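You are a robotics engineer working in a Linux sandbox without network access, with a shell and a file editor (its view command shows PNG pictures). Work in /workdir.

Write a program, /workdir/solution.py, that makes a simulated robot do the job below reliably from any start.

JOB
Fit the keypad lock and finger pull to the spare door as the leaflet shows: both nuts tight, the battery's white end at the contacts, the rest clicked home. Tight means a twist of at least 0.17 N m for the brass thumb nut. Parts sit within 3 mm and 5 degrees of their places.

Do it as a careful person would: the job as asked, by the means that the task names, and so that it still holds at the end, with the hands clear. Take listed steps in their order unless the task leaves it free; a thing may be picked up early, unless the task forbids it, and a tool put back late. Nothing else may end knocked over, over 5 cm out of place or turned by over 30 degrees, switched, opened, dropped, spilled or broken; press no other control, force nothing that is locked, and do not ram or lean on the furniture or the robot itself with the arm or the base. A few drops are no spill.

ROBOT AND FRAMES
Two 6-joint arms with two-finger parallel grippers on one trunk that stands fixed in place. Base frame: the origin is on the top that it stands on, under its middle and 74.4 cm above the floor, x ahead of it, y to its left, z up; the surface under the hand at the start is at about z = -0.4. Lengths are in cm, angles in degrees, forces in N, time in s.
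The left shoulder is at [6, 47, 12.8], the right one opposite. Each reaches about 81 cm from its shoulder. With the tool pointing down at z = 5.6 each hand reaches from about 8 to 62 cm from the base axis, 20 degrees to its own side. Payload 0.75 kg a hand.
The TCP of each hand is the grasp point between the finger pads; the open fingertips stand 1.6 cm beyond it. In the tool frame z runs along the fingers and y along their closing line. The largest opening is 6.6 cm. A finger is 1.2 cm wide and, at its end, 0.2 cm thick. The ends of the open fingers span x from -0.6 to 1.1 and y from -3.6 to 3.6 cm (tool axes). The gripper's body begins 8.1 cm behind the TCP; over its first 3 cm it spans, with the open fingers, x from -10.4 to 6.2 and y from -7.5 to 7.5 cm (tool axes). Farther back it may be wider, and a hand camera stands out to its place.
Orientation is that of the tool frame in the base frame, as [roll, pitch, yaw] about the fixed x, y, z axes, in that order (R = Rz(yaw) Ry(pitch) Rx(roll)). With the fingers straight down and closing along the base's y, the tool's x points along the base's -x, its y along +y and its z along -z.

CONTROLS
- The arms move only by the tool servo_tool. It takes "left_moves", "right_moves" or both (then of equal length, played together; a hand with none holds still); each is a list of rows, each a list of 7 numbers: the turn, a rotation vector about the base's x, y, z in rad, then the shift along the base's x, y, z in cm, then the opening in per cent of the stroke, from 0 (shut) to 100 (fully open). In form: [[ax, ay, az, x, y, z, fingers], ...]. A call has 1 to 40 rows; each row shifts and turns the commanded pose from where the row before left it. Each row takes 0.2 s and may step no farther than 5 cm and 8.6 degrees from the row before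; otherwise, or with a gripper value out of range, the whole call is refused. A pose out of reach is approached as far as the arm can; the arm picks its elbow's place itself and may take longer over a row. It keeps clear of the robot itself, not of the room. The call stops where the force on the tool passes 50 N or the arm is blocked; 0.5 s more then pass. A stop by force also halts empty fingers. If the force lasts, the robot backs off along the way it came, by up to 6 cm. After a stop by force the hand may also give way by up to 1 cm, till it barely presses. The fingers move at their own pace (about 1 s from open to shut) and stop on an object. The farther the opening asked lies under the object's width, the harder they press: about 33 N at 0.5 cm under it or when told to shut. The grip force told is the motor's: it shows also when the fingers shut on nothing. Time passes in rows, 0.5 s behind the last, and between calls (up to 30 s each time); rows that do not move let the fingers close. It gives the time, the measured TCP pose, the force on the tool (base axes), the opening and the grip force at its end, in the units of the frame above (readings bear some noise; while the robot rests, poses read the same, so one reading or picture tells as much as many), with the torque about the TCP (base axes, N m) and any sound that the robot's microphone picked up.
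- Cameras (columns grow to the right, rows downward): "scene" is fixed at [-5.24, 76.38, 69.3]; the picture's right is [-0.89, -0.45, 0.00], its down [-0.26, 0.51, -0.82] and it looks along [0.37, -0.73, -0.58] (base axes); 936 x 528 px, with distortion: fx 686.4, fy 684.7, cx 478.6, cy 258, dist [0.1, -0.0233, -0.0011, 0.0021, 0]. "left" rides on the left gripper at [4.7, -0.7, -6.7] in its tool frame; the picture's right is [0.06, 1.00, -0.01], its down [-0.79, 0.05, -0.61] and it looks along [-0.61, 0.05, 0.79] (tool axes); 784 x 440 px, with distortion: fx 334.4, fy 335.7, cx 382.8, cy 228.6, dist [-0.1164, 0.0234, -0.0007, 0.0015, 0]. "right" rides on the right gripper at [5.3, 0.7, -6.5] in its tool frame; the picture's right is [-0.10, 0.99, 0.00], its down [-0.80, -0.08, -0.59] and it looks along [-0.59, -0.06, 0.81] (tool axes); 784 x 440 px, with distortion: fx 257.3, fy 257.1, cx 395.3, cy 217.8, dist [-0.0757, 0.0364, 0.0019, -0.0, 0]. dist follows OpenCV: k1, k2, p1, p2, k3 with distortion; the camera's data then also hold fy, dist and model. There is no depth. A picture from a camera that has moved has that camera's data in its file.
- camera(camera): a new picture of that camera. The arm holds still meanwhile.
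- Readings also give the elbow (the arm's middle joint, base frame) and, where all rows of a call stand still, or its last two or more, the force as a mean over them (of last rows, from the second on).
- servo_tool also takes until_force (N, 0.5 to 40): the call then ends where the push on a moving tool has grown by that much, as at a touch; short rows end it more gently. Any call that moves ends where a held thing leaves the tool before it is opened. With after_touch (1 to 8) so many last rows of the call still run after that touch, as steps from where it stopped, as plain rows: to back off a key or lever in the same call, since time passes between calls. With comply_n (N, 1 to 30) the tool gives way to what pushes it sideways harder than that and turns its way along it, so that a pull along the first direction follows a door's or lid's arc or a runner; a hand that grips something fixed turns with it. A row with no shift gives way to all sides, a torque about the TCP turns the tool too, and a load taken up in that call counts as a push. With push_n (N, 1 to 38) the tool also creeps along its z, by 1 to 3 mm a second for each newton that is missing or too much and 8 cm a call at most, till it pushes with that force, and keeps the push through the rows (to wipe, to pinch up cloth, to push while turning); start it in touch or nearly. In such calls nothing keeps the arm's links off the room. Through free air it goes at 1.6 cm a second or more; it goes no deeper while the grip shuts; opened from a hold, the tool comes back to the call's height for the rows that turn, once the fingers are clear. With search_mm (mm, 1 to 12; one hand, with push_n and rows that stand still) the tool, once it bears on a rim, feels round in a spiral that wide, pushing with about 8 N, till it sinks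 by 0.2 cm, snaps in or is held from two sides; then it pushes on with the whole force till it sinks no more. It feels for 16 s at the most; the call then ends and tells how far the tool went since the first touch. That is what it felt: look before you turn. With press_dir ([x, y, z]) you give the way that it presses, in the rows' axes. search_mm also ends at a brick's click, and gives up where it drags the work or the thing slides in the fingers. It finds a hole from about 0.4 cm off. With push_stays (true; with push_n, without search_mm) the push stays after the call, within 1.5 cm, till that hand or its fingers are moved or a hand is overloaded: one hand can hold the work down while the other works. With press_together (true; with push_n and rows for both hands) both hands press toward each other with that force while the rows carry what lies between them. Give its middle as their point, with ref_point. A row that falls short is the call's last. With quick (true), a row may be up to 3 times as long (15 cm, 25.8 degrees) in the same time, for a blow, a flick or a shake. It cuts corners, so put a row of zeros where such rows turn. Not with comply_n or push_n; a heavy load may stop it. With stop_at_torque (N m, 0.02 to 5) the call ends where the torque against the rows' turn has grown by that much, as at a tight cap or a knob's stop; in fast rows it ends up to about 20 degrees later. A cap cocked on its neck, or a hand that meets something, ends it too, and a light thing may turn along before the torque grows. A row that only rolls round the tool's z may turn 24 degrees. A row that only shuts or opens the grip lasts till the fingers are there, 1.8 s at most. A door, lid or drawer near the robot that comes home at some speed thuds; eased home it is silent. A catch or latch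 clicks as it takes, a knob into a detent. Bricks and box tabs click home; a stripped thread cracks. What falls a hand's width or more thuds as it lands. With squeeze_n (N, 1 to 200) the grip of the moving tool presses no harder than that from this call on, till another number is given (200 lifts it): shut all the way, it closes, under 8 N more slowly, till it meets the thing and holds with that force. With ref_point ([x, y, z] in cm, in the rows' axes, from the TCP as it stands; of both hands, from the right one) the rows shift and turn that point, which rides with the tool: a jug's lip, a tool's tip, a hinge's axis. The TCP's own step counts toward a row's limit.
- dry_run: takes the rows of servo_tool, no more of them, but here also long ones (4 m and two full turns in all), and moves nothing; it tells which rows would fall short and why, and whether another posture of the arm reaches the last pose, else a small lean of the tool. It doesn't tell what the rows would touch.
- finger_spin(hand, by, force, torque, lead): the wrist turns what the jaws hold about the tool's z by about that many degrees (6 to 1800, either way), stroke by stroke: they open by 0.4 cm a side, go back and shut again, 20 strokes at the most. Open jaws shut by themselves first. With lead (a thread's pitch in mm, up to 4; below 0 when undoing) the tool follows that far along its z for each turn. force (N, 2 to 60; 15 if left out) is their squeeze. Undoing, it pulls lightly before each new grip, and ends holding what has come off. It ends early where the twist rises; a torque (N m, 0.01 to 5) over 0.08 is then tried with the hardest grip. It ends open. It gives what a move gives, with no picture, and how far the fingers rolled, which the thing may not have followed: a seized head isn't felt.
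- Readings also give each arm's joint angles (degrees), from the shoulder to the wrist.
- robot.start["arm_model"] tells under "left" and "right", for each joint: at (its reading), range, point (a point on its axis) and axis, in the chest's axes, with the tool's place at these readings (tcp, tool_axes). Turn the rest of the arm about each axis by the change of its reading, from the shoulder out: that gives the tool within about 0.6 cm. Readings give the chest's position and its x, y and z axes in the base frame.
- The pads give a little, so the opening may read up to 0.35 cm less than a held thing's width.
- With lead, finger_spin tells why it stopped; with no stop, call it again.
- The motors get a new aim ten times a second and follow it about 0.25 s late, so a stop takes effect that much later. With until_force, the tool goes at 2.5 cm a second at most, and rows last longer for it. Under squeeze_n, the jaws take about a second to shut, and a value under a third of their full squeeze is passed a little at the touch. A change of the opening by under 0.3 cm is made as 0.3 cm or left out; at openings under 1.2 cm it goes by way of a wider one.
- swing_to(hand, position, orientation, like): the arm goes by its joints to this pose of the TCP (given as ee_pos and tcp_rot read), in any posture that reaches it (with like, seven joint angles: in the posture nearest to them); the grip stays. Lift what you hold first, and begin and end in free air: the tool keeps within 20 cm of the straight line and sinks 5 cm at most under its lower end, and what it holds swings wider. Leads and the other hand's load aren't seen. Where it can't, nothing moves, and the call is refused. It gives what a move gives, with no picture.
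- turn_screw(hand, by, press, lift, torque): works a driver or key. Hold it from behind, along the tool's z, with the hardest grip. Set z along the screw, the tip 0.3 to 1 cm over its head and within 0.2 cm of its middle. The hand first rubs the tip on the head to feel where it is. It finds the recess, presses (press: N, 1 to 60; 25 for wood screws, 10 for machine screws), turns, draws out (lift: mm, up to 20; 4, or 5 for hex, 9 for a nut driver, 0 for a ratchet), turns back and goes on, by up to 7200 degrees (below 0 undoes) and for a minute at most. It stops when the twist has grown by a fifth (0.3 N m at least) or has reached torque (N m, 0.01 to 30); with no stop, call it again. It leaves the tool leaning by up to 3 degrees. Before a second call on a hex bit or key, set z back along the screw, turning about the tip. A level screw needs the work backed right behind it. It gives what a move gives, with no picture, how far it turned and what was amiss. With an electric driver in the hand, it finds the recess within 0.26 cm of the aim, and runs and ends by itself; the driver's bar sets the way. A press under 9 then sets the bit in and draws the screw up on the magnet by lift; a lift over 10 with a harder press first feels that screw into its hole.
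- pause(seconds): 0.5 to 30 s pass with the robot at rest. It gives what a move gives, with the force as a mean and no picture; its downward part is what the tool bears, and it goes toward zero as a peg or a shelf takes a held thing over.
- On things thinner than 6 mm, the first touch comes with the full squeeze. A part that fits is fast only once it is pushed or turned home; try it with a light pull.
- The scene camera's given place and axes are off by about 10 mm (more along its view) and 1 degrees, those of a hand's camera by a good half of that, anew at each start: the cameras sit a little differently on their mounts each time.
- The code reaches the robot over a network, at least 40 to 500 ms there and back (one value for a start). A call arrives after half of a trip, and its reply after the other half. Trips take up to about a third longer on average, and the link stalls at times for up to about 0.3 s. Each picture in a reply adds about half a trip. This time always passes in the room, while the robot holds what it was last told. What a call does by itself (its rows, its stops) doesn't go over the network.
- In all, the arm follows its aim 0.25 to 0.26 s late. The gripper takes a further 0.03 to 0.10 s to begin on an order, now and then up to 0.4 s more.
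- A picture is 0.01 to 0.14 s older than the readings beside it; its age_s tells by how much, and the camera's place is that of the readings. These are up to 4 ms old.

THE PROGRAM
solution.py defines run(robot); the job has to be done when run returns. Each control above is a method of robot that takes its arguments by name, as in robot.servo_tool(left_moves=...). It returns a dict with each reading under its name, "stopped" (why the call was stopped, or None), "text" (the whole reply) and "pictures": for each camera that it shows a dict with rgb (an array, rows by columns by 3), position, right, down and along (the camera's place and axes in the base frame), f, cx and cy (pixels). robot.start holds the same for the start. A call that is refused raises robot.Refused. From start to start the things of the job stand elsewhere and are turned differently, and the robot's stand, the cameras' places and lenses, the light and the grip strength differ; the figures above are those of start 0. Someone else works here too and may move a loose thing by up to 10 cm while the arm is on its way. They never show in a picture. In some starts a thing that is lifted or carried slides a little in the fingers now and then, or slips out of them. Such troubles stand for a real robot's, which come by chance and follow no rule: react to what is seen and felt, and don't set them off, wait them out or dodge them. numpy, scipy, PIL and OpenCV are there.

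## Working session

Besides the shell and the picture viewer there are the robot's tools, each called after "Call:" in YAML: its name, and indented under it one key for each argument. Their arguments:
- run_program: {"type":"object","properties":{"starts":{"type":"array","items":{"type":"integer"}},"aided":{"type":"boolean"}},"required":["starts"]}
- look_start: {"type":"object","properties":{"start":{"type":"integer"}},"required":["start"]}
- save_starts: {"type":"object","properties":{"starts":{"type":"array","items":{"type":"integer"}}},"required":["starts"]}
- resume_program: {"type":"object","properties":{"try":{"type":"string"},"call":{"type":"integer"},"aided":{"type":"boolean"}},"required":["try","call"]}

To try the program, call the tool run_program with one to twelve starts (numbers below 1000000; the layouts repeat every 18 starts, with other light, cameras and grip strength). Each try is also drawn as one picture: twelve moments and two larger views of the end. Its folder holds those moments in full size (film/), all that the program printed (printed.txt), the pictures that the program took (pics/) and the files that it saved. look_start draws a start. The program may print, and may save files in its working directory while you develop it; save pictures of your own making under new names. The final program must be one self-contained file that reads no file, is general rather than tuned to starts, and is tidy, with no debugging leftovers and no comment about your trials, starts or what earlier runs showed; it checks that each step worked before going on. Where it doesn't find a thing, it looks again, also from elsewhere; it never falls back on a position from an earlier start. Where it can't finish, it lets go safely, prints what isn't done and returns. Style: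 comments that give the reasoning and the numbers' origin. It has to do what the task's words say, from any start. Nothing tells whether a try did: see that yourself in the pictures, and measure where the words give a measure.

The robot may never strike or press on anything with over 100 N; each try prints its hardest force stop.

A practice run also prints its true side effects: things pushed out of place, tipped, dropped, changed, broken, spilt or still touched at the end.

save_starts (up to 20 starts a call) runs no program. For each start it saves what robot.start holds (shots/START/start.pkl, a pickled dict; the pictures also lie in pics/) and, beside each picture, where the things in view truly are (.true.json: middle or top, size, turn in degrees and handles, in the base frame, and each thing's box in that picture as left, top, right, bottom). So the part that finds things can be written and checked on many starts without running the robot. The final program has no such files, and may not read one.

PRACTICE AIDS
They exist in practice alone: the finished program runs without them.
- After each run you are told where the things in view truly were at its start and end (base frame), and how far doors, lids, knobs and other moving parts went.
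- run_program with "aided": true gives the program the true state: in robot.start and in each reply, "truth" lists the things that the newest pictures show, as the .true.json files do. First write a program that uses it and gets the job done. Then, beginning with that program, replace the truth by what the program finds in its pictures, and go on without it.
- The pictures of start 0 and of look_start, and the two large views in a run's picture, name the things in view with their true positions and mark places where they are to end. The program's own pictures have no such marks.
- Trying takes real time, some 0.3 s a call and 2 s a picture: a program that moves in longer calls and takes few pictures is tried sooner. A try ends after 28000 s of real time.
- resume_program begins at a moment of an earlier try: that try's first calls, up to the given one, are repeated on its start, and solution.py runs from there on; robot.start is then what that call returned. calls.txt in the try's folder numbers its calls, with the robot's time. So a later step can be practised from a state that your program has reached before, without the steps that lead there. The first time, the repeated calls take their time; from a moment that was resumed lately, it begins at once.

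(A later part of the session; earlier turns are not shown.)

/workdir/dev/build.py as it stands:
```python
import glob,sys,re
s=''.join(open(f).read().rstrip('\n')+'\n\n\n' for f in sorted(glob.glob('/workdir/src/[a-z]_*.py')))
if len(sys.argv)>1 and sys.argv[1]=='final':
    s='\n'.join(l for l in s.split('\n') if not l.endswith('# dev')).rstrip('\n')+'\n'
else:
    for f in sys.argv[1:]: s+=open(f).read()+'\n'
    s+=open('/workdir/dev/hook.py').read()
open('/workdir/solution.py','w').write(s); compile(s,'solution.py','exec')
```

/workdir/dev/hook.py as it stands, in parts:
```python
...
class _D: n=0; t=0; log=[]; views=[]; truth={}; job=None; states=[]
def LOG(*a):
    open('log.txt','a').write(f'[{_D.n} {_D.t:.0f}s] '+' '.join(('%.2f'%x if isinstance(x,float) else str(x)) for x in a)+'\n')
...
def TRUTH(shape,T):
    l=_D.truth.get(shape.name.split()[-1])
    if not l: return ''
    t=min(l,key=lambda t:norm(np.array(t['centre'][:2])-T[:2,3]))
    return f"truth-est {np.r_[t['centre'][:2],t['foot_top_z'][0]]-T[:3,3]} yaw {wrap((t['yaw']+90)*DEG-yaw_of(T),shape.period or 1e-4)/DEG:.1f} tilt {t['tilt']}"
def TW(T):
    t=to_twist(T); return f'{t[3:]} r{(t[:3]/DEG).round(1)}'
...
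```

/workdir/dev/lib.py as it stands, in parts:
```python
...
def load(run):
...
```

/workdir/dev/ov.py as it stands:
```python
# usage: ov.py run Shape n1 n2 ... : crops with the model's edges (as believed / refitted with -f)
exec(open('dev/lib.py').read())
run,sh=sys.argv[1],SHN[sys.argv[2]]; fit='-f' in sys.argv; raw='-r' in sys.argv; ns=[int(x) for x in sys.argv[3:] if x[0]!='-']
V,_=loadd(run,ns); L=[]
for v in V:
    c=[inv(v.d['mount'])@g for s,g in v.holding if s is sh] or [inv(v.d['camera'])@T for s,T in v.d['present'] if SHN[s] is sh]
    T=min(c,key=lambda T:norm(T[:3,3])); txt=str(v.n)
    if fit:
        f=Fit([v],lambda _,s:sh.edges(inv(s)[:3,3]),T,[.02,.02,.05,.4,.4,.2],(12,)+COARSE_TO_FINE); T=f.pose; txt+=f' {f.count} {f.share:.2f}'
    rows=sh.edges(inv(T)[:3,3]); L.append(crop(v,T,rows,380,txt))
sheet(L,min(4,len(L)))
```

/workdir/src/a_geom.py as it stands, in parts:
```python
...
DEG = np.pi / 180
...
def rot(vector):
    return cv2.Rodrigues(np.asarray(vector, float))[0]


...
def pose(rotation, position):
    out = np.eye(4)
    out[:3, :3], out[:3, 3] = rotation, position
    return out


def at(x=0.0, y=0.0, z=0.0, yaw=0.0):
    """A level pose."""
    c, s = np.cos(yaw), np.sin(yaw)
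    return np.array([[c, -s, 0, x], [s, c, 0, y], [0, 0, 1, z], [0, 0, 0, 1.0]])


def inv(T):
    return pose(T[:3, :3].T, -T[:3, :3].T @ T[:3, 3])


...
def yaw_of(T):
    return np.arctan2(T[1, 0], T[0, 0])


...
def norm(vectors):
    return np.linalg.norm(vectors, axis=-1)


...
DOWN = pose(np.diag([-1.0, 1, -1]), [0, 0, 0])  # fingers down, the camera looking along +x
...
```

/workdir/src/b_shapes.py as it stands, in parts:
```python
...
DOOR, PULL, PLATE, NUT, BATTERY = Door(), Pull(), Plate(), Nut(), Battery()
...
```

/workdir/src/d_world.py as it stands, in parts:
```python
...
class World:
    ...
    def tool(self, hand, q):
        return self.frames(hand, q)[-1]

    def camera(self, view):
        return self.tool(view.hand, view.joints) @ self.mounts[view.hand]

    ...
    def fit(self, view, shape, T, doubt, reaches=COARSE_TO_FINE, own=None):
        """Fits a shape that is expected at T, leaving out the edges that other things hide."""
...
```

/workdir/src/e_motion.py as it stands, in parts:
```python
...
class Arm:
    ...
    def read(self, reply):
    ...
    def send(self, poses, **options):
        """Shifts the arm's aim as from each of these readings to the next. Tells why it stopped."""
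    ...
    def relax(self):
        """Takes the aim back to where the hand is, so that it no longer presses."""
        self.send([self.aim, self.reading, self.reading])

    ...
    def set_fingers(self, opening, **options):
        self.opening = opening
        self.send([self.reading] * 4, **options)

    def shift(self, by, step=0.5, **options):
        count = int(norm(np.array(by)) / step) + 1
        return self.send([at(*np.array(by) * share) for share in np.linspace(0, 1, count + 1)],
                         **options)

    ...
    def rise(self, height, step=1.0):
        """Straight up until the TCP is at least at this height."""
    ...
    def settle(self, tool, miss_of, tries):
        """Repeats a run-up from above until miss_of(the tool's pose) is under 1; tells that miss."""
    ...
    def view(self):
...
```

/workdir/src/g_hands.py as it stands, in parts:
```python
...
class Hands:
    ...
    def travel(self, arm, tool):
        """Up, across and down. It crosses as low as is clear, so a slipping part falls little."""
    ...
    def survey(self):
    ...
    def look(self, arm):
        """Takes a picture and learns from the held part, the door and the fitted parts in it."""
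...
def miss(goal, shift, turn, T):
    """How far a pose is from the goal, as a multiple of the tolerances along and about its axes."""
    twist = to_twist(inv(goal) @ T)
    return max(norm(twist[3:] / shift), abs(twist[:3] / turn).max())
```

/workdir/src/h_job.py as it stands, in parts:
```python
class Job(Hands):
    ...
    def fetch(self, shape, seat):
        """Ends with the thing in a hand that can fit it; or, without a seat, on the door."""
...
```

```bash
cd /workdir && cat > dev/e4.py <<'E'
def run(robot):
    J=Job(robot); J.survey(); W=J.world; door=W.door
    J.fit(PULL, door, at(z=-1.55), 1.55, 0.08); plate=J.fit(PLATE, door, at(0, 7.4), 2.0, 0.06)
    for side in (-1,1):
        seat=at(side*6.62,7.4,1.0); a=J.fetch(NUT,door.pose@seat)
        seat=seat@at(yaw=-yaw_of(inv(a.grip)@DOWN)+35*DEG); off=lambda:inv(door.pose@seat)@a.tool@a.grip
        J.travel(a,at(z=4)@door.pose@seat@inv(a.grip)); J.look(a)
        for k in range(8):
            goal=at(z=1.35)@door.pose@seat
            a.settle(goal@inv(a.grip),lambda tool:miss(goal,[.08,.08,.25],1.5*DEG,tool@a.grip),5); J.look(a); LOG('hover',TW(off()),TRUTH(NUT,a.tool@a.grip))
            if norm(off()[:2,3])>.12: continue
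            a.shift([0,0,.4-off()[2,3]],.2); J.look(a); LOG('peck',TW(off()),a.force,TRUTH(NUT,a.tool@a.grip))
            if off()[2,3]<.85: break
            a.relax(); a.shift([0,0,1.2],.4)
        a.relax(); a.held=None; axis=a.reading[:3,2]
        def turn(by,dz=0,step=7,**o):
            n=int(abs(by)/step)+1
            return a.send([pose(rot(axis*by*DEG*s),[0,0,dz*s]) for s in np.linspace(0,1,n+1)],**o)
        ang=lambda:-yaw_of(inv(door.pose)@a.tool@DOWN)/DEG
        def tr():
            t=min(_D.truth['nut'],key=lambda t:norm(np.array(t['centre'][:2])-a.tool[:2,3])); return t['foot_top_z'],t['centre'],t['yaw'],t['tilt']
        tq=lambda:round(float(np.dot(a.reply[a.hand+'_moment'],a.reading[:3,2])),2)
        a.view(); LOG('begin',tr(),_D.truth['plate'][0]['foot_top_z'])
        for k in range(45):
            st=turn(38-ang(),-.015,stop_at_torque=.15,squeeze_n=15); t1=tq(); a.view()
            LOG('stroke',k,round(ang()),'off',off()[:3,3],'w',a.width,'tq',t1,tq(),'F',a.force,tr())
            if st: break
            a.set_fingers(3.3); turn(-38-ang()); t1=tq(); a1=ang(); a.set_fingers(0); LOG('    back',round(a1),t1,tq())
        a.set_fingers(0,squeeze_n=200)
        for k in range(16):
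            turn(.4); LOG('fine',round(ang(),1),tq())
            if abs(tq())>(.35 if side<0 else .6): break
        a.set_fingers(3.4); a.rise(a.tool[2,3]+5); a.view(); LOG('end',tr(),_D.truth['plate'])
E
python dev/build.py dev/e4.py; grep -h '!!' runs/020_*/log.txt | head; grep -n 'spun\|finger_spin\|by.: 1800' runs/018_start8/log.txt | head -c 2500; python - <<'E'
import json,glob
from collections import Counter
c=Counter()
for s in range(18):
    for f in glob.glob(f'/workdir/shots/{s}/pics/*scene*.true.json'):
        d=json.load(open(f)); d=d if isinstance(d,list) else d.get('things',d)
        for t in d: c[(t['name'],round(t['foot_top_z'][1]-t['foot_top_z'][0],1),t.get('tilt'))]+=1
print(c)
E
```

```text
[82 197s] !! the right arm cannot reach [29.  9.  9.]
[115 262s] !! the part has left the fingers
[131 290s] !! the right arm cannot reach [36. 15.  8.]
[74 163s]   !! the knob is no longer where it was
[105 213s]   !! the fingers did not get round the knob
[203 375s] !! the right arm cannot reach [36.  6.  9.]
109:[290 609s]       > finger_spin {'hand': 'left', 'by': 1800, 'force': 20, 'torque': 0.25, 'lead': 1.0} fingers rolled: 142.0 | strokes: 4 | stopped: the grip shut on nothing
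110:[290 609s]    spun [-0.48 -0.54 -0.76] r[  12.4   -3.1 -166.8] [-1.17 -0.77  3.23] [  58.64   21.17   92.87   -0.96   60.77 -174.81]
111:[291 611s]       > finger_spin {'hand': 'left', 'by': 1800, 'force': 20, 'torque': 0.25, 'lead': 1.0} fingers rolled: 0.0 | strokes: 0 | stopped: the jaws are shut, and hold nothing
112:[291 611s]    spun [-0.49 -0.55 -0.76] r[  12.3   -3.5 -166.8] [ 0.09 -1.8   3.82] [  58.57   21.07   93.04   -0.76   60.53 -174.99]
113:[292 614s]       > finger_spin {'hand': 'left', 'by': 1800, 'force': 20, 'torque': 0.25, 'lead': 1.0} fingers rolled: 0.0 | strokes: 0 | stopped: the jaws are shut, and hold nothing
114:[292 614s]    spun [-0.49 -0.55 -0.76] r[  12.4   -3.4 -166.8] [ 0.23 -1.95  3.27] [  58.59   21.07   93.03   -0.82   60.54 -174.95]
115:[293 616s]       > finger_spin {'hand': 'left', 'by': 1800, 'force': 20, 'torque': 0.25, 'lead': 1.0} fingers rolled: 0.0 | strokes: 0 | stopped: the jaws are shut, and hold nothing
116:[293 616s]    spun [-0.49 -0.56 -0.75] r[  12.4   -3.5 -166.8] [ 0.59 -3.66  3.37] [  58.6    21.07   93.02   -0.82   60.55 -174.94]
150:[365 777s]       > finger_spin {'hand': 'left', 'by': 1800, 'force': 20, 'torque': 0.25, 'lead': 1.0} fingers rolled: 194.0 | strokes: 5 | stopped: the arm has no room for the strokes
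151:[365 777s]    spun [-0.13  0.31  0.44] r[ -5.3  -2.7 177.2] [ 0.7 -0.9  0.4] [  45.43   41.74   55.72    2.14   81.63 -174.99]
152:[366 800s]       > finger_spin {'hand': 'left', 'by': 1800, 'force': 20, 'torque': 0.25, 'lead': 1.0} fingers rolled: 3.0 | strokes: 3 | stopped: the arm has no room for the strokes
153:[366 800s]    spun [-0.24  0.4   0.36] r[ -5.8  -4.2 176.6] [-2.4  3.1 -0.3] [  45.83   41.74   55.89    1.16   81.82 -174.95]
154:[367 862s]       > finger_spin {'hand': 'left', 'by': 1800, 'force': 20, 'torque': 0.25, 'lead': 1.0} fingers rolled: 3.0 | strokes: 3
155:[367 862s]    spun [ 0.81  1.46 -0.07] r[ -5.8  -7.5 176.8] [-0.86  5.49  3.88] [  44.95   43.62   53.39   -0.56   83.71 -175.39]
156:[368 893s]       > finger_spin {'hand': 'left', 'by': 1800, 'force': 20, 'torque': 0.25, 'lead': 1.0} fingers rolled: 3.0 | strokes: 3 | stopped: the arm has no room for the strokes
157:[368 893s]    spun [-0.24  0.45 -0.15] r[ -5.3  -7.9 175.3] [ 0.   1.  -0.4] [  46.51   43.65   53.5    -0.6    84.09 Counter({('brass thumb nut', 1.4, 0): 36, ('lock plate', 4.4, 0): 18, ('blue finger pull', 2.0, 0): 18, ('keypad cover', 3.1, 0): 18, ('silver lock knob', 2.5, 0): 18, ('red master key', 3.9, 0): 18, ('key stand', 1.8, 0): 18, ('green block battery', 1.8, 0): 10, ('green block battery', 1.7, 0): 8, ('keypad lock leaflet', 27.0, 0): 2, ('keypad lock leaflet', 28.5, 0): 2, ('keypad lock leaflet', 27.5, 0): 1, ('keypad lock leaflet', 26.1, 0): 1, ('keypad lock leaflet', 25.5, 0): 1, ('keypad lock leaflet', 28.2, 0): 1, ('keypad lock leaflet', 26.3, 0): 1, ('keypad lock leaflet', 27.2, 0): 1, ('keypad lock leaflet', 26.4, 0): 1, ('keypad lock leaflet', 25.3, 0): 1, ('keypad lock leaflet', 27.9, 0): 1, ('keypad lock leaflet', 27.6, 0): 1, ('keypad lock leaflet', 26.7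, 0): 1, ('keypad lock leaflet', 25.9, 0): 1})
```

Call:
run_program:
  starts: [8,4]
  aided: true

```text
start 8: the program ran to its end; ended at 1677 s after 901 calls; force stops 0; side effects: none; picture: runs/022_start8/film.png
truly, at the start (base frame, cm): lock plate middle [39.3, 25.0, 2.2], turned -101.0 degrees; blue finger pull middle [32.2, -25.1, 1.0], turned -91.0 degrees; brass thumb nut middle [2.2, -17.8, 0.7], turned 104.0 degrees; brass thumb nut middle [14.0, -25.9, 0.7], turned 22.0 degrees; green block battery middle [11.7, -15.0, 0.8], turned 0.0 degrees; keypad cover middle [19.9, 30.3, 1.5], turned -35.0 degrees; silver lock knob middle [51.0, 33.6, 1.2], turned 10.0 degrees; red master key middle [32.5, -40.7, 2.6], turned 91.0 degrees; key stand middle [32.5, -40.7, 0.9], turned -94.0 degrees; keypad lock leaflet middle [70.5, 13.5, 13.6], turned -97.0 degrees
truly, at the end (base frame, cm): lock plate middle [37.7, 8.8, 6.0], turned -97.0 degrees; blue finger pull middle [36.8, 1.3, 3.3], turned 83.0 degrees; brass thumb nut middle [48.9, 10.6, 4.5], turned -69.0 degrees; brass thumb nut middle [31.1, 9.6, 5.5], turned 117.0 degrees; green block battery middle [11.7, -15.0, 0.8], turned 0.0 degrees; keypad cover middle [19.9, 30.3, 1.5], turned -35.0 degrees; silver lock knob middle [51.0, 33.6, 1.2], turned 10.0 degrees; red master key middle [32.5, -40.7, 2.6], turned 91.0 degrees; keypad lock leaflet middle [70.5, 13.5, 13.6], turned -97.0 degrees; key stand middle [32.5, -40.7, 0.9], turned -94.0 degrees

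start 4: the program crashed; ended at 339 s after 157 calls; force stops 0; side effects: none; picture: runs/022_start4/film.png
truly, at the start (base frame, cm): lock plate middle [3.3, 30.0, 1.3], turned 71.0 degrees; blue finger pull middle [33.8, -32.7, 0.1], turned -142.0 degrees; brass thumb nut middle [16.9, -26.1, -0.2], turned -14.0 degrees; brass thumb nut middle [33.4, -18.4, -0.2], turned -9.0 degrees; green block battery middle [42.5, 33.7, -0.1], turned -15.0 degrees; keypad cover middle [31.4, 49.0, 0.6], turned 30.0 degrees; silver lock knob middle [12.1, -12.8, 0.3], turned -113.0 degrees; red master key middle [20.8, -31.8, 1.7], turned 97.0 degrees; keypad lock leaflet middle [60.2, 32.0, 11.8], turned -87.0 degrees; key stand middle [20.8, -31.8, 0.0], turned -83.0 degrees
truly, at the end (base frame, cm): lock plate middle [30.1, 10.9, 5.9], turned -84.0 degrees; blue finger pull middle [30.9, 7.1, 2.4], turned -84.0 degrees; brass thumb nut middle [16.9, -26.1, -0.2], turned -14.0 degrees; brass thumb nut middle [33.4, -18.4, -0.2], turned -9.0 degrees; green block battery middle [42.5, 33.7, -0.1], turned -15.0 degrees; keypad cover middle [31.4, 49.0, 0.6], turned 30.0 degrees; silver lock knob middle [12.1, -12.8, 0.3], turned -113.0 degrees; red master key middle [20.8, -31.8, 1.7], turned 97.0 degrees; key stand middle [20.8, -31.8, 0.0], turned -83.0 degrees; keypad lock leaflet middle [60.2, 32.0, 11.8], turned -87.0 degrees
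Traceback (most recent call last):
  File "solution.py", line 1627, in run
    try: _run(_R(robot))
         ~~~~^^^^^^^^^^^
  File "solution.py", line 1564, in run
    J.fit(PULL, door, at(z=-1.55), 1.55, 0.08); plate=J.fit(PLATE, door, at(0, 7.4), 2.0, 0.06)
                                                      ~~~~~^^^^^^^^^^^^^^^^^^^^^^^^^^^^^^^^^^^^
  File "solution.py", line 1540, in fit
    return self.insert(arm, parent, local, mouth, play)
           ~~~~~~~~~~~^^^^^^^^^^^^^^^^^^^^^^^^^^^^^^^^^
  File "solution.py", line 1479, in insert
    arm.settle(goal @ inv(arm.grip), lambda tool: miss(goal, np.array([play, play, 0.25]) * slack, turn * slack, tool @ arm.grip), 10)
    ~~~~~~~~~~^^^^^^^^^^^^^^^^^^^^^^^^^^^^^^^^^^^^^^^^^^^^^^^^^^^^^^^^^^^^^^^^^^^^^^^^^^^^^^^^^^^^^^^^^^^^^^^^^^^^^^^^^^^^^^^^^^^^^^^^
  File "solution.py", line 969, in settle
    self.move_freely([forward(self.hand, q)[0] for q in course])
    ~~~~~~~~~~~~~~~~^^^^^^^^^^^^^^^^^^^^^^^^^^^^^^^^^^^^^^^^^^^^
  File "solution.py", line 899, in move_freely
    raise Setback(f"the {self.hand} arm was stopped: {why}")
<run_path>.Setback: the left arm was stopped: stopped in row 11 (left hand): the held thing left the tool; the commanded pose is now the measured one
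```

```bash
cd /workdir && grep -v 'weak\|settle' runs/022_start8/log.txt | sed -n '/fetch thumb/,$p' | cut -c1-210 | awk '!/stroke|back/ || (n++<16) || (n%8==0)' | head -c 9000; echo; sed -n '/== lock/,$p' runs/022_start4/log.txt | cut -c1-200 | head -24
```

```text
[212 391s]  fetch thumb nut right False [ 13.65 -25.5   -0.19] [0.04 0.14 2.03] r[ 0.  0. 75.]
[217 404s]    again thumb nut [(59, np.float64(0.86))]
[222 412s]    hover 61 0.88 [ 0.   -0.06 -0.1 ] r[-0.1  0.  -0. ]
[223 415s]    at grasp [ 0.03  0.09 -0.05] r[ 0.  -0.2  0.2] [-1.3  1.3  2.2] truth-est [ 0.32 -0.15  0.25] yaw -0.0 tilt 0
[224 417s]    shut 2.35 [0.04 0.11 0.01] r[-0.1 -0.3  0.3] [-0.02  0.74  2.93]
[229 425s]    grip 48 0.98 change [ 0.03 -0.05  0.04] r[-1.6 -0.2 -0. ]
[232 433s]    put [ 0.07 -0.01 -0.12] r[-0.1  0.1  0.1] [-0.3  1.7  6.3]
[236 438s]       > dry_run {} left hand would fall short: row 3, 4, 5, 6 (row 3: the arm would meet the other arm; short by 7.5 cm and 9.0 degrees; no clear posture reaches the last pose from here; it does with
[236 438s]  fetch thumb nut left True [22.01 -0.82  3.63] [ 0.08 -0.13  2.03] r[  0.   0. -60.]
[243 451s]    again thumb nut [(68, np.float64(0.99))]
[248 460s]    hover 53 0.77 [-0.04  0.08  0.04] r[ 0.   0.1 -0. ]
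[251 464s]    hover 55 0.80 [-0.02  0.05  0.06] r[-0.   0.2 -0. ]
[252 467s]    at grasp [-0.01 -0.03  0.01] r[0.1 0.1 0.1] [-0.7 -0.3  2.9] truth-est [ 0.43 -0.08  0.13] yaw -0.0 tilt 0
[253 469s]    shut 2.36 [0.01 0.09 0.06] r[-0.2  0.2  0.2] [-0.75  0.81  1.34]
[260 481s]    grip 48 0.94 change [ 0.06 -0.15 -0.14] r[-2.1  0.8  0. ]
[265 491s]    grip 50 0.96 change [-0.03  0.01  0.04] r[-0.9  0.7  0. ]
[265 491s] hover [-0.05 -0.05  1.31] r[-0.8  0.5 -0.1] truth-est [ 0.38 -0.22  0.3 ] yaw -0.0 tilt 2
[268 494s]    grip 50 0.98 change [-0.01  0.02  0.03] r[ 0.4 -0.1  0. ]
[268 494s] peck [-0.1  -0.05  1.08] r[-0.4  0.6 -0.1] [ 0.04 -0.62 12.43] truth-est [ 0.39 -0.27  0.2 ] yaw 0.0 tilt 2
[276 510s]    grip 50 0.96 change [ 0.01 -0.02 -0.02] r[-0.1  0.2 -0. ]
[276 510s] hover [ 0.01 -0.01  1.42] r[-0.1  0.2 -0. ] truth-est [ 0.42 -0.28  0.14] yaw -0.0 tilt 2
[279 513s]    grip 51 1.00 change [-0.01  0.02  0.03] r[ 0.3 -0.2 -0. ]
[279 513s] peck [-0.08 -0.04  1.08] r[-0.2  0.4 -0.1] [-0.16 -0.61 13.53] truth-est [ 0.4  -0.29  0.19] yaw -0.0 tilt 2
[286 526s]    grip 51 1.00 change [-0.   -0.   -0.01] r[0.  0.1 0. ]
[286 526s] hover [0.08 0.   1.33] r[ 0.1 -0.3  0.1] truth-est [ 0.44 -0.26  0.14] yaw -0.0 tilt 3
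[289 529s]    grip 49 0.94 change [-0.02 -0.01  0.01] r[-1.7  0.9  0. ]
[289 529s] peck [ 0.15 -0.12  0.52] r[-1.5  0.5  0.2] [-1.4   1.11  3.12] truth-est [ 0.42 -0.22  0.24] yaw -0.0 tilt 0
[292 532s] begin ([5.4, 6.8], [31.1, 9.6, 6.1], 111.0, 0) [3.8, 8.2]
[295 536s] stroke 0 38 off [0.04 0.01 0.41] w 2.38 tq -0.06 -0.08 F [-2.48  0.78 -0.34] ([5.3, 6.7], [31.1, 9.6, 6.0], 35.0, 0)
[298 542s]     back -37 0.11 0.03
[301 548s] stroke 1 38 off [-0.15 -0.18  0.21] w 2.40 tq -0.11 -0.06 F [ 2.06 -5.98 -0.11] ([5.3, 6.7], [31.1, 9.6, 6.0], -37.0, 0)
[304 554s]     back -38 0.07 -0.02
[307 559s] stroke 2 38 off [-0.11 -0.12 -0.09] w 2.36 tq -0.12 -0.06 F [ 0.01 -3.68 -1.25] ([5.3, 6.7], [31.1, 9.6, 6.0], -118.0, 0)
[310 566s]     back -38 0.07 -0.04
[313 571s] stroke 3 38 off [-0.   -0.05 -0.16] w 2.40 tq -0.07 -0.09 F [ 1.8  -5.96 -0.36] ([5.3, 6.7], [31.1, 9.6, 6.0], 171.0, 0)
[316 578s]     back -38 0.08 0.06
[319 583s] stroke 4 37 off [-0.09 -0.11 -0.22] w 2.36 tq -0.13 -0.14 F [ 0.59 -4.06 -3.66] ([5.3, 6.7], [31.1, 9.6, 6.0], 92.0, 0)
[322 589s]     back -38 0.11 -0.01
[325 595s] stroke 5 38 off [-0.1  -0.09 -0.13] w 2.42 tq -0.09 -0.09 F [ 1.43 -6.04 -0.14] ([5.2, 6.6], [31.1, 9.6, 5.9], 20.0, 0)
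[328 601s]     back -38 0.13 -0.08
[331 605s] stroke 6 38 off [-0.06 -0.06 -0.19] w 2.36 tq -0.11 -0.12 F [ 1.27 -5.24  0.12] ([5.2, 6.6], [31.1, 9.6, 5.9], -58.0, 0)
[334 611s]     back -38 0.10 0.02
[337 617s] stroke 7 38 off [-0.07 -0.07 -0.21] w 2.41 tq -0.06 -0.07 F [ 1.24 -4.88 -0.05] ([5.2, 6.6], [31.1, 9.6, 5.9], -131.0, 0)
[340 623s]     back -38 0.13 0.02
[364 668s]     back -38 0.07 0.03
[388 716s]     back -38 0.14 -0.03
[412 761s]     back -37 0.08 0.03
[436 807s]     back -38 0.04 0.06
[460 852s]     back -38 0.10 -0.04
[467 866s]       > servo_tool {'stop_at_torque': 0.15, 'squeeze_n': 15} stopped in row 5 (left hand): the torque grew by the amount asked; the commanded pose is now the measured one
[471 869s] fine -19.00 -0.02
[472 870s] fine -18.90 -0.21
[473 871s] fine -18.90 -0.30
[474 872s] fine -18.80 -0.30
[475 873s] fine -18.00 -0.34
[476 874s] fine -17.80 -0.31
[477 874s] fine -17.50 -0.40
[482 880s] end ([4.8, 6.2], [31.1, 9.6, 5.5], 117.0, 0) [{'name': 'lock plate', 'centre': [37.7, 8.8, 6.0], 'size': [5.6, 17.4, 4.4], 'yaw': -97.0, 'tilt': 0, 'foot_top_z': [3.8, 8.2]}]
[483 880s]  fetch thumb nut right False [  1.94 -17.56  -0.2 ] [-0.04  0.14  2.03] r[  0.   0. 105.]
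[488 892s]    again thumb nut [(61, np.float64(0.88))]
[493 900s]    hover 58 0.84 [ 0.02 -0.07 -0.  ] r[-0.  -0.1 -0. ]
[494 903s]    at grasp [ 0.04  0.07 -0.01] r[-0.  -0.2 -0.2] [0.  0.  1.9] truth-est [ 0.29 -0.17  0.18] yaw 0.0 tilt 0
[495 905s]    shut 2.38 [0.   0.05 0.08] r[-0.  -0.2 -0.2] [-0.77  0.73  2.74]
[499 914s]    grip 47 0.98 change [0.04 0.01 0.03] r[-0.1 -0.6  0. ]
[502 922s]    put [ 0.26  0.1  -0.15] r[-0.3 -0.2  0.3] [-0.8 -0.6  3.4]
[506 926s]       > dry_run {} left hand would fall short: row 3, 4, 5, 6 (row 3: the arm would meet the other arm; short by 8.0 cm and 10.0 degrees; no clear posture reaches the last pose from here; it does wit
[506 926s]  fetch thumb nut left True [22.22 -0.9   3.69] [ 0.13 -0.08  2.03] r[  0.   0. -30.]
[513 940s]    again thumb nut [(64, np.float64(0.93))]
[518 949s]    hover 61 0.88 [-0.03  0.04 -0.05] r[-0.  -0.1  0. ]
[519 951s]    at grasp [-0.01 -0.05 -0.08] r[-0.1 -0.2  0.2] [-0.3 -0.7  2.3] truth-est [ 0.41 -0.09  0.11] yaw 0.0 tilt 0
[520 953s]    shut 2.38 [0.23 0.04 0.24] r[-0.1  0.5  0.3] [-1.8   3.67  1.03]
[525 962s]    grip 48 0.92 change [ 0.15 -0.06 -0.14] r[-0.1 -1.8 -0. ]
[531 976s]    grip 44 0.85 change [ 0.01 -0.02 -0.03] r[-0.6 -0.   0. ]
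[531 976s] hover [ 0.01 -0.03  1.35] r[-0.4  0.1  0.2] truth-est [ 0.26 -0.38  0.33] yaw -0.0 tilt 2
[534 979s]    grip 46 0.88 change [-0.   -0.01 -0.01] r[-0.2  0.4  0. ]
[534 979s] peck [-0.01 -0.12  1.01] r[-0.9  0.6  0.3] [ 2.27 -2.27 12.01] truth-est [ 0.31 -0.33  0.29] yaw 0.0 tilt 2
[543 997s]    grip 46 0.90 change [-0.05  0.02  0.04] r[0.4 1.7 0. ]
[543 997s] hover [-0.05  0.23  1.17] r[ 0.8  1.8 -0. ] truth-est [ 0.33 -0.38  0.22] yaw 0.0 tilt 2
[548 1007s]    grip 51 1.00 change [ 0.02 -0.01 -0.02] r[-0.5 -1.6 -0. ]
[548 1007s] hover [ 0.05 -0.04  1.28] r[-0.4 -1.6 -0. ] truth-est [ 0.35 -0.43  0.27] yaw -0.0 tilt 1
[551 1010s]    grip 50 0.98 change [0.01 0.   0.  ] r[-0.1 -0.4 -0. ]
[551 1010s] peck [ 0.03 -0.08  1.03] r[-0.9 -1.9 -0.1] [ 2.36 -3.51 11.7 ] truth-est [ 0.33 -0.38  0.21] yaw 0.0 tilt 0
[559 1026s]    grip 44 0.86 change [-0.04 -0.    0.01] r[0.4 2.7 0. ]
[559 1026s] hover [-0.03  0.02  1.33] r[0.4 3.  0. ] truth-est [ 0.35 -0.38  0.22] yaw -0.0 tilt 2
[562 1029s]    grip 41 0.80 change [ 0.04  0.01 -0.02] r[-0.1 -2.2 -0. ]
[562 1029s] peck [-0.03 -0.03  1.06] r[-0.1  0.8  0.1] [ 2.16 -2.21 11.49] truth-est [ 0.3  -0.36  0.19] yaw -0.0 tilt 2
[571 1048s]    grip 44 0.86 change [ 0.01 -0.   -0.  ] r[ 0.4 -0.5 -0. ]
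[571 1048s] hover [0.08 0.03 1.3 ] r[ 0.4 -0.4  0.1] truth-est [ 0.3  -0.38  0.25] yaw -0.0 tilt 1
[574 1051s]    grip 46 0.90 change [-0.02 -0.    0.01] r[-0.5  0.7  0. ]
[574 1051s] peck [ 0.03 -0.07  1.02] r[-0.5  0.5 -0. ] [ 2.14 -3.16 11.2 ] truth-est [ 0.33 -0.39  0.23] yaw -0.0 tilt 1
[581 1063s]    grip 46 0.90 change [-0. -0. -0.] r[-0.1  0.3  0. ]
[581 1063s] hover [-0.03  0.06  1.38] r[-0.2  0.3  0.1] truth-est [ 0.37 -0.41  0.28] yaw -0.0 tilt 1
[584 1067s]    grip 45 0.88 change [0.01 0.   0.  ] r[-0.1 -0.9 -0. ]
[584 1067s] peck [-0.03 -0.03  1.02] r[-0.6 -0.6 -0. ] [ 2.72 -3.18 11.38] truth-est [ 0.3  -0.36  0.23] yaw 0.0 tilt 1
[593 1085s]    grip 50 0.96 change [-0.06  0.02 -0.33] r[1.4 3.2 0. ]
[593 1085s] hover [ 0.06 -0.02  1.11] r[1.7 3.1 0.1] truth-est [ 0.36 -0.34  0.05] yaw 0.0 tilt 6
[596 1088s]    grip 53 1.00 change [ 0.02 -0.   -0.05] r[ 0.8  0.6 -0. ]
[596 1088s] peck [ 0.07 -0.13  1.03] r[2.  3.8 0.1] [ 2.45 -2.84 11.76] truth-est [ 0.36 -0.39  0.13] yaw -0.0 tilt 6
[602 1098s]    grip 50 0.94 change [ 0.01 -0.   -0.19] r[-0.7 -1.  -0. ]
[602 1098s] hover [ 0.04 -0.05  1.18] r[-1.  -0.9  0.1] truth-est [ 0.35 -0.41  0.28] yaw 0.0 tilt 1
[605 1101s]    grip 50 0.94 change [ 0.01 -0.   -0.02] r[0.2 0.5 0. ]
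[605 1101s] peck [ 0.08 -0.05  1.03] r[-0.8 -0.5  0.1] [ 1.32 -1.89 12.23] truth-est [ 0.33 -0.44  0.24] yaw -0.0 tilt 1
[610 1106s] begin ([6.3, 7.8], [43.8, 8.2, 7.1], 163.0, 2) [3.8, 8.2]
[625 1134s] stroke 2 37 off [1.17 0.18 1.11] w 1.00 tq -0.10 -0.05 F [-3.92  6.54 -0.48] ([4.4, 7.7], [44.3, 9.2, 6.1], -40.0, 80)
[649 1184s] stroke 6 38 off [0.3  0.54 0.89] w 0.00 tq -0.05 -0.07 F [-5.9   5.25 -1.2 ] ([3.8, 5.2], [48.9, 10.6, 4.5], -69.0, 180)
[673 1232s] stroke 10 38 off [0.25 0.53 0.9 ] w 0.00 tq -0.09 -0.07 F [-6.17  5.57 -1.42] ([3.8, 5.2], [48.9, 10.6, 4.5], -69.0, 180)
[124 258s] == lock plate
[125 258s]  fetch lock plate left True [ 3.7  29.9  -0.98] [-3.43  0.15  3.98] r[ 0.  0. 90.]
[132 274s]    again lock plate [(191, np.float64(0.97)), (72, np.float64(0.34)), (125, np.float64(0.71)), (57, np.float64(0.27))]
[135 283s]    settle 2 0.21
[137 284s]    hover 151 0.99 [ 0.06 -0.05  0.08] r[ 0.1 -0.1 -0.1]
[138 287s]    at grasp [-0.01  0.09 -0.06] r[-0.3 -0.1 -0.1] [ 0.5 -1.3  2.9] truth-est [-0.19 -0.07  0.09] yaw -0.4 tilt 0
[139 289s]    shut 0.72 [ 0.01  0.07 -0.01] r[-0.3  0.1 -0.1] [-0.61 -0.04  2.95]
[145 305s]    grip 104 0.99 change [-0.03  0.02 -0.01] r[-0.   0.1 -0. ]
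[147 312s]    settle 2 0.66
[149 313s]    grip 105 0.99 change [-0.01  0.   -0.  ] r[0.  0.1 0. ]
[157 338s]       > servo_tool {} stopped in row 11 (left hand): the held thing left the tool; the commanded pose is now the measured one
[157 338s] Traceback (most recent call last):
  File "solution.py", line 1627, in run
    try: _run(_R(robot))
         ~~~~^^^^^^^^^^^
  File "solution.py", line 1564, in run
    J.fit(PULL, door, at(z=-1.55), 1.55, 0.08); plate=J.fit(PLATE, door, at(0, 7.4), 2.0, 0.06)
                                                      ~~~~~^^^^^^^^^^^^^^^^^^^^^^^^^^^^^^^^^^^^
  File "solution.py", line 1540, in fit
    return self.insert(arm, parent, local, mouth, play)
           ~~~~~~~~~~~^^^^^^^^^^^^^^^^^^^^^^^^^^^^^^^^^
  File "solution.py", line 1479, in insert
    arm.settle(goal @ inv(arm.grip), lambda tool: miss(goal, np.array([play, play, 0.25]) * slack, turn * slack, tool @ arm.grip), 10)
    ~~~~~~~~~~^^^^^^^^^^^^^^^^^^^^^^^^^^^^^^^^^^^^^^^^^^^^^^^^^^^^^^^^^^^^^^^^^^^^^^^^^^^^^^^^^^^^^^^^^^^^^^^^^^^^^^^^^^^^^^^^^^^^^^^^
```

```bash
cd /workdir && cat > dev/t19.py <<'E'
exec(open('dev/lib.py').read())
D=pickle.load(open('runs/022_start8/dev.pkl','rb'))
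for v in D['views']:
    if v['n'] in (265,268,276,279,286,289,292,531,534,548,551,559,562,571,574,581,584,593,596,602,605,610):
        print(v['n'],[(t['centre'],t['tilt']) for t in v['truth'] if 'nut' in t['name'] and t['centre'][2]>5.8])
D=pickle.load(open('runs/022_start4/dev.pkl','rb'))
for n,name,a,r in D['log'][144:]:
    if 't' in r: print(n,name,r['t'],r['left_ee_pos'],r['left_tcp_rot'],r['left_wrist_force'],r['left_gripper_width'],r.get('heard'))
E
python dev/t19.py; python dev/ov.py 022_start8 Nut 268 289 551 574; ls runs/022_start8/pics | sed -n '45,50p;88,94p'
```

```text
265 [([31.0, 9.4, 6.9], 2)]
268 [([31.0, 9.3, 6.7], 2)]
276 [([31.0, 9.4, 7.0], 2)]
279 [([31.0, 9.3, 6.7], 2)]
286 [([31.0, 9.5, 6.9], 3)]
289 [([31.1, 9.6, 6.1], 0)]
292 [([31.1, 9.6, 6.1], 0)]
531 [([44.0, 7.8, 7.0], 2)]
534 [([44.1, 7.8, 6.7], 2)]
548 [([44.1, 7.8, 6.9], 1)]
551 [([44.1, 7.8, 6.7], 0)]
559 [([44.0, 7.8, 6.9], 2)]
562 [([44.0, 7.8, 6.7], 2)]
571 [([44.0, 7.9, 6.9], 1)]
574 [([44.1, 7.8, 6.7], 1)]
581 [([44.0, 7.8, 7.0], 1)]
584 [([44.0, 7.8, 6.7], 1)]
593 [([44.1, 7.9, 6.7], 6)]
596 [([44.2, 7.8, 6.7], 6)]
602 [([44.1, 7.8, 6.8], 1)]
605 [([44.1, 7.8, 6.7], 1)]
610 [([43.8, 8.2, 7.1], 2)]
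146 servo_tool 308.9 [26.92, 14.28, 10.25] [178.6, -0.6, -82.5] [-0.6, 0.5, 1.6] 0.72 None
147 servo_tool 311.9 [26.75, 14.68, 9.93] [178.3, 0.6, -83.3] [0.5, -1.3, 1.7] 0.72 None
148 pause 313.3 [26.76, 14.69, 9.92] [178.3, 0.7, -83.3] [-1.1, 0.1, -0.4] 0.72 None
150 servo_tool 316.9 [26.77, 14.48, 9.24] [178.5, 0.1, -83.4] [0.4, 0.1, 1.1] 0.72 None
151 servo_tool 320.0 [26.61, 14.61, 9.3] [178.2, 0.1, -83.6] [0.2, -0.6, 1.4] 0.72 None
152 servo_tool 323.0 [26.78, 14.43, 9.17] [178.7, 0.4, -83.0] [-0.2, -1.6, 1.7] 0.72 None
153 servo_tool 326.1 [26.7, 14.62, 9.09] [178.6, 0.3, -83.2] [-0.1, -0.9, 1.2] 0.72 None
154 servo_tool 329.1 [26.77, 14.56, 9.32] [178.5, 0.3, -83.2] [0.4, -1.0, 1.3] 0.72 None
155 servo_tool 332.2 [26.75, 14.52, 9.21] [178.7, 0.3, -83.5] [0.8, -0.6, 1.3] 0.72 None
156 servo_tool 335.2 [26.71, 14.63, 9.23] [178.4, 0.3, -83.4] [-0.8, 0.2, -0.2] 0.72 None
157 servo_tool 338.5 [26.78, 14.54, 9.26] [178.5, 0.2, -83.5] [0.0, 0.3, -0.5] 0.0 None
116_left.json
116_left.png
121_left.json
121_left.png
131_left.json
131_left.png
264_right.png
279_left.json
279_left.png
285_left.json
285_left.png
288_left.json
288_left.png
```

View /workdir/runs/022_start4/film.png

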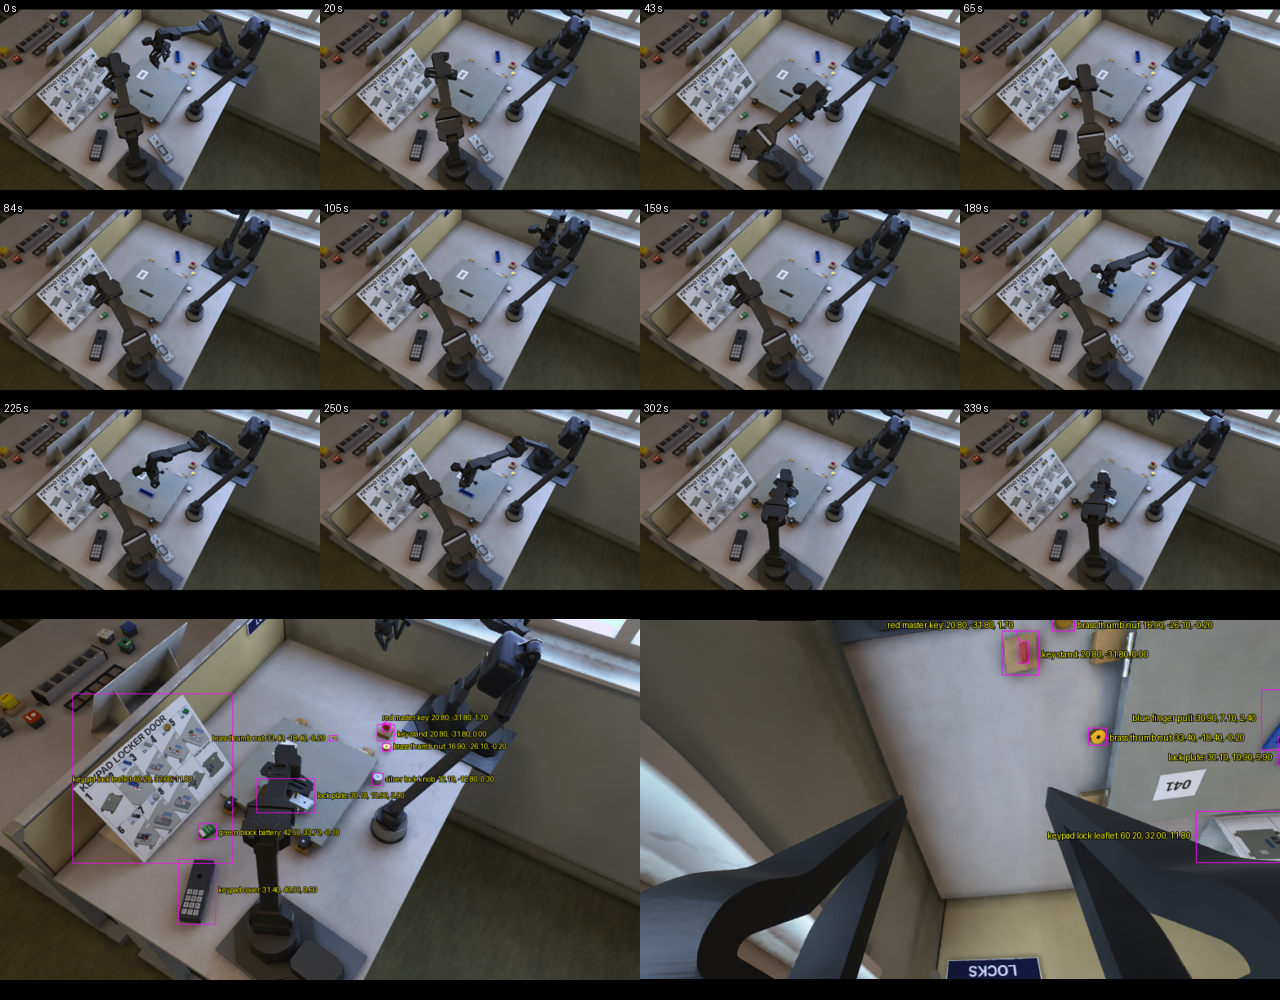

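View /workdir/dev/m.jpg

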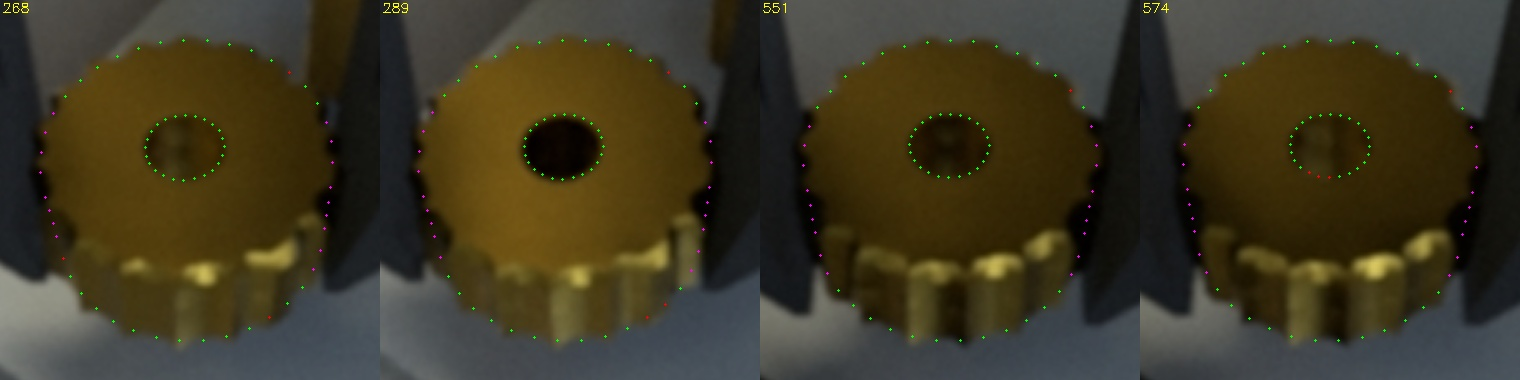

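```bash
cd /workdir
cat > solution.py <<'E'
def run(robot):
    robot.servo_tool(left_moves=[[0,0,0,0,2,3,100]]*4)
    r=robot.camera(camera="left"); print([t for t in r['truth'] if 'plate' in t['name']])
E
```

```text
(no output)
```

Call:
resume_program:
  try: "022_start4"
  call: 157
  aided: true

```text
start 4: the program ran to its end; ended at 341 s after 2 calls; force stops 0; side effects: none; picture: runs/023_start4/film.png
truly, at the start (base frame, cm): lock plate middle [3.3, 30.0, 1.3], turned 71.0 degrees; blue finger pull middle [33.8, -32.7, 0.1], turned -142.0 degrees; brass thumb nut middle [16.9, -26.1, -0.2], turned -14.0 degrees; brass thumb nut middle [33.4, -18.4, -0.2], turned -9.0 degrees; green block battery middle [42.5, 33.7, -0.1], turned -15.0 degrees; keypad cover middle [31.4, 49.0, 0.6], turned 30.0 degrees; silver lock knob middle [12.1, -12.8, 0.3], turned -113.0 degrees; red master key middle [20.8, -31.8, 1.7], turned 97.0 degrees; keypad lock leaflet middle [60.2, 32.0, 11.8], turned -87.0 degrees; key stand middle [20.8, -31.8, 0.0], turned -83.0 degrees
truly, at the end (base frame, cm): lock plate middle [30.1, 10.9, 5.9], turned -84.0 degrees; blue finger pull middle [30.9, 7.1, 2.4], turned -84.0 degrees; brass thumb nut middle [16.9, -26.1, -0.2], turned -14.0 degrees; brass thumb nut middle [33.4, -18.4, -0.2], turned -9.0 degrees; green block battery middle [42.5, 33.7, -0.1], turned -15.0 degrees; keypad cover middle [31.4, 49.0, 0.6], turned 30.0 degrees; silver lock knob middle [12.1, -12.8, 0.3], turned -113.0 degrees; red master key middle [20.8, -31.8, 1.7], turned 97.0 degrees; key stand middle [20.8, -31.8, 0.0], turned -83.0 degrees; keypad lock leaflet middle [60.2, 32.0, 11.8], turned -87.0 degrees
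[{'name': 'lock plate', 'centre': [30.1, 10.9, 5.9], 'size': [5.6, 17.4, 4.4], 'yaw': -84.0, 'tilt': 21, 'foot_top_z': [2.9, 9.0]}]
```

```bash
cd /workdir && ls runs/023_start4/pics runs/023_start4/film | tr '\n' ' '; cp $(ls runs/023_start4/pics/*left.png | tail -1) dev/m.png; grep -l 'held thing left' runs/*/log.txt; python - <<'E'
import pickle,glob
for f in sorted(glob.glob('/workdir/runs/*/dev.pkl')):
    L=pickle.load(open(f,'rb'))['log']
    for i,(n,name,a,r) in enumerate(L):
        if 'held thing left' in r.get('text',''):
            h='left' if 'left_moves' in a else 'right'
            p=[x for x in L[:i] if 't' in x[3]][-1][3]
            print(f,n,r['t'],p[h+'_gripper_width'],r[h+'_gripper_width'],r[h+'_ee_pos'],r['text'].split('\n')[0][:60],len(a.get(h+'_moves',[])))
E
```

```text
runs/023_start4/film: 00_0s.png 01_20s.png 02_43s.png 03_65s.png 04_84s.png 05_105s.png 06_159s.png 07_189s.png 08_225s.png 09_250s.png 10_302s.png 11_341s.png  runs/023_start4/pics: 190_left.json 190_left.png runs/021_start8/log.txt
runs/022_start4/log.txt
/workdir/runs/021_start8/dev.pkl 253 458.0 2.36 0.0 [30.37, 8.69, 8.0] t: 458.0 11
/workdir/runs/022_start4/dev.pkl 157 338.5 0.72 0.0 [26.78, 14.54, 9.26] t: 338.5 11
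```

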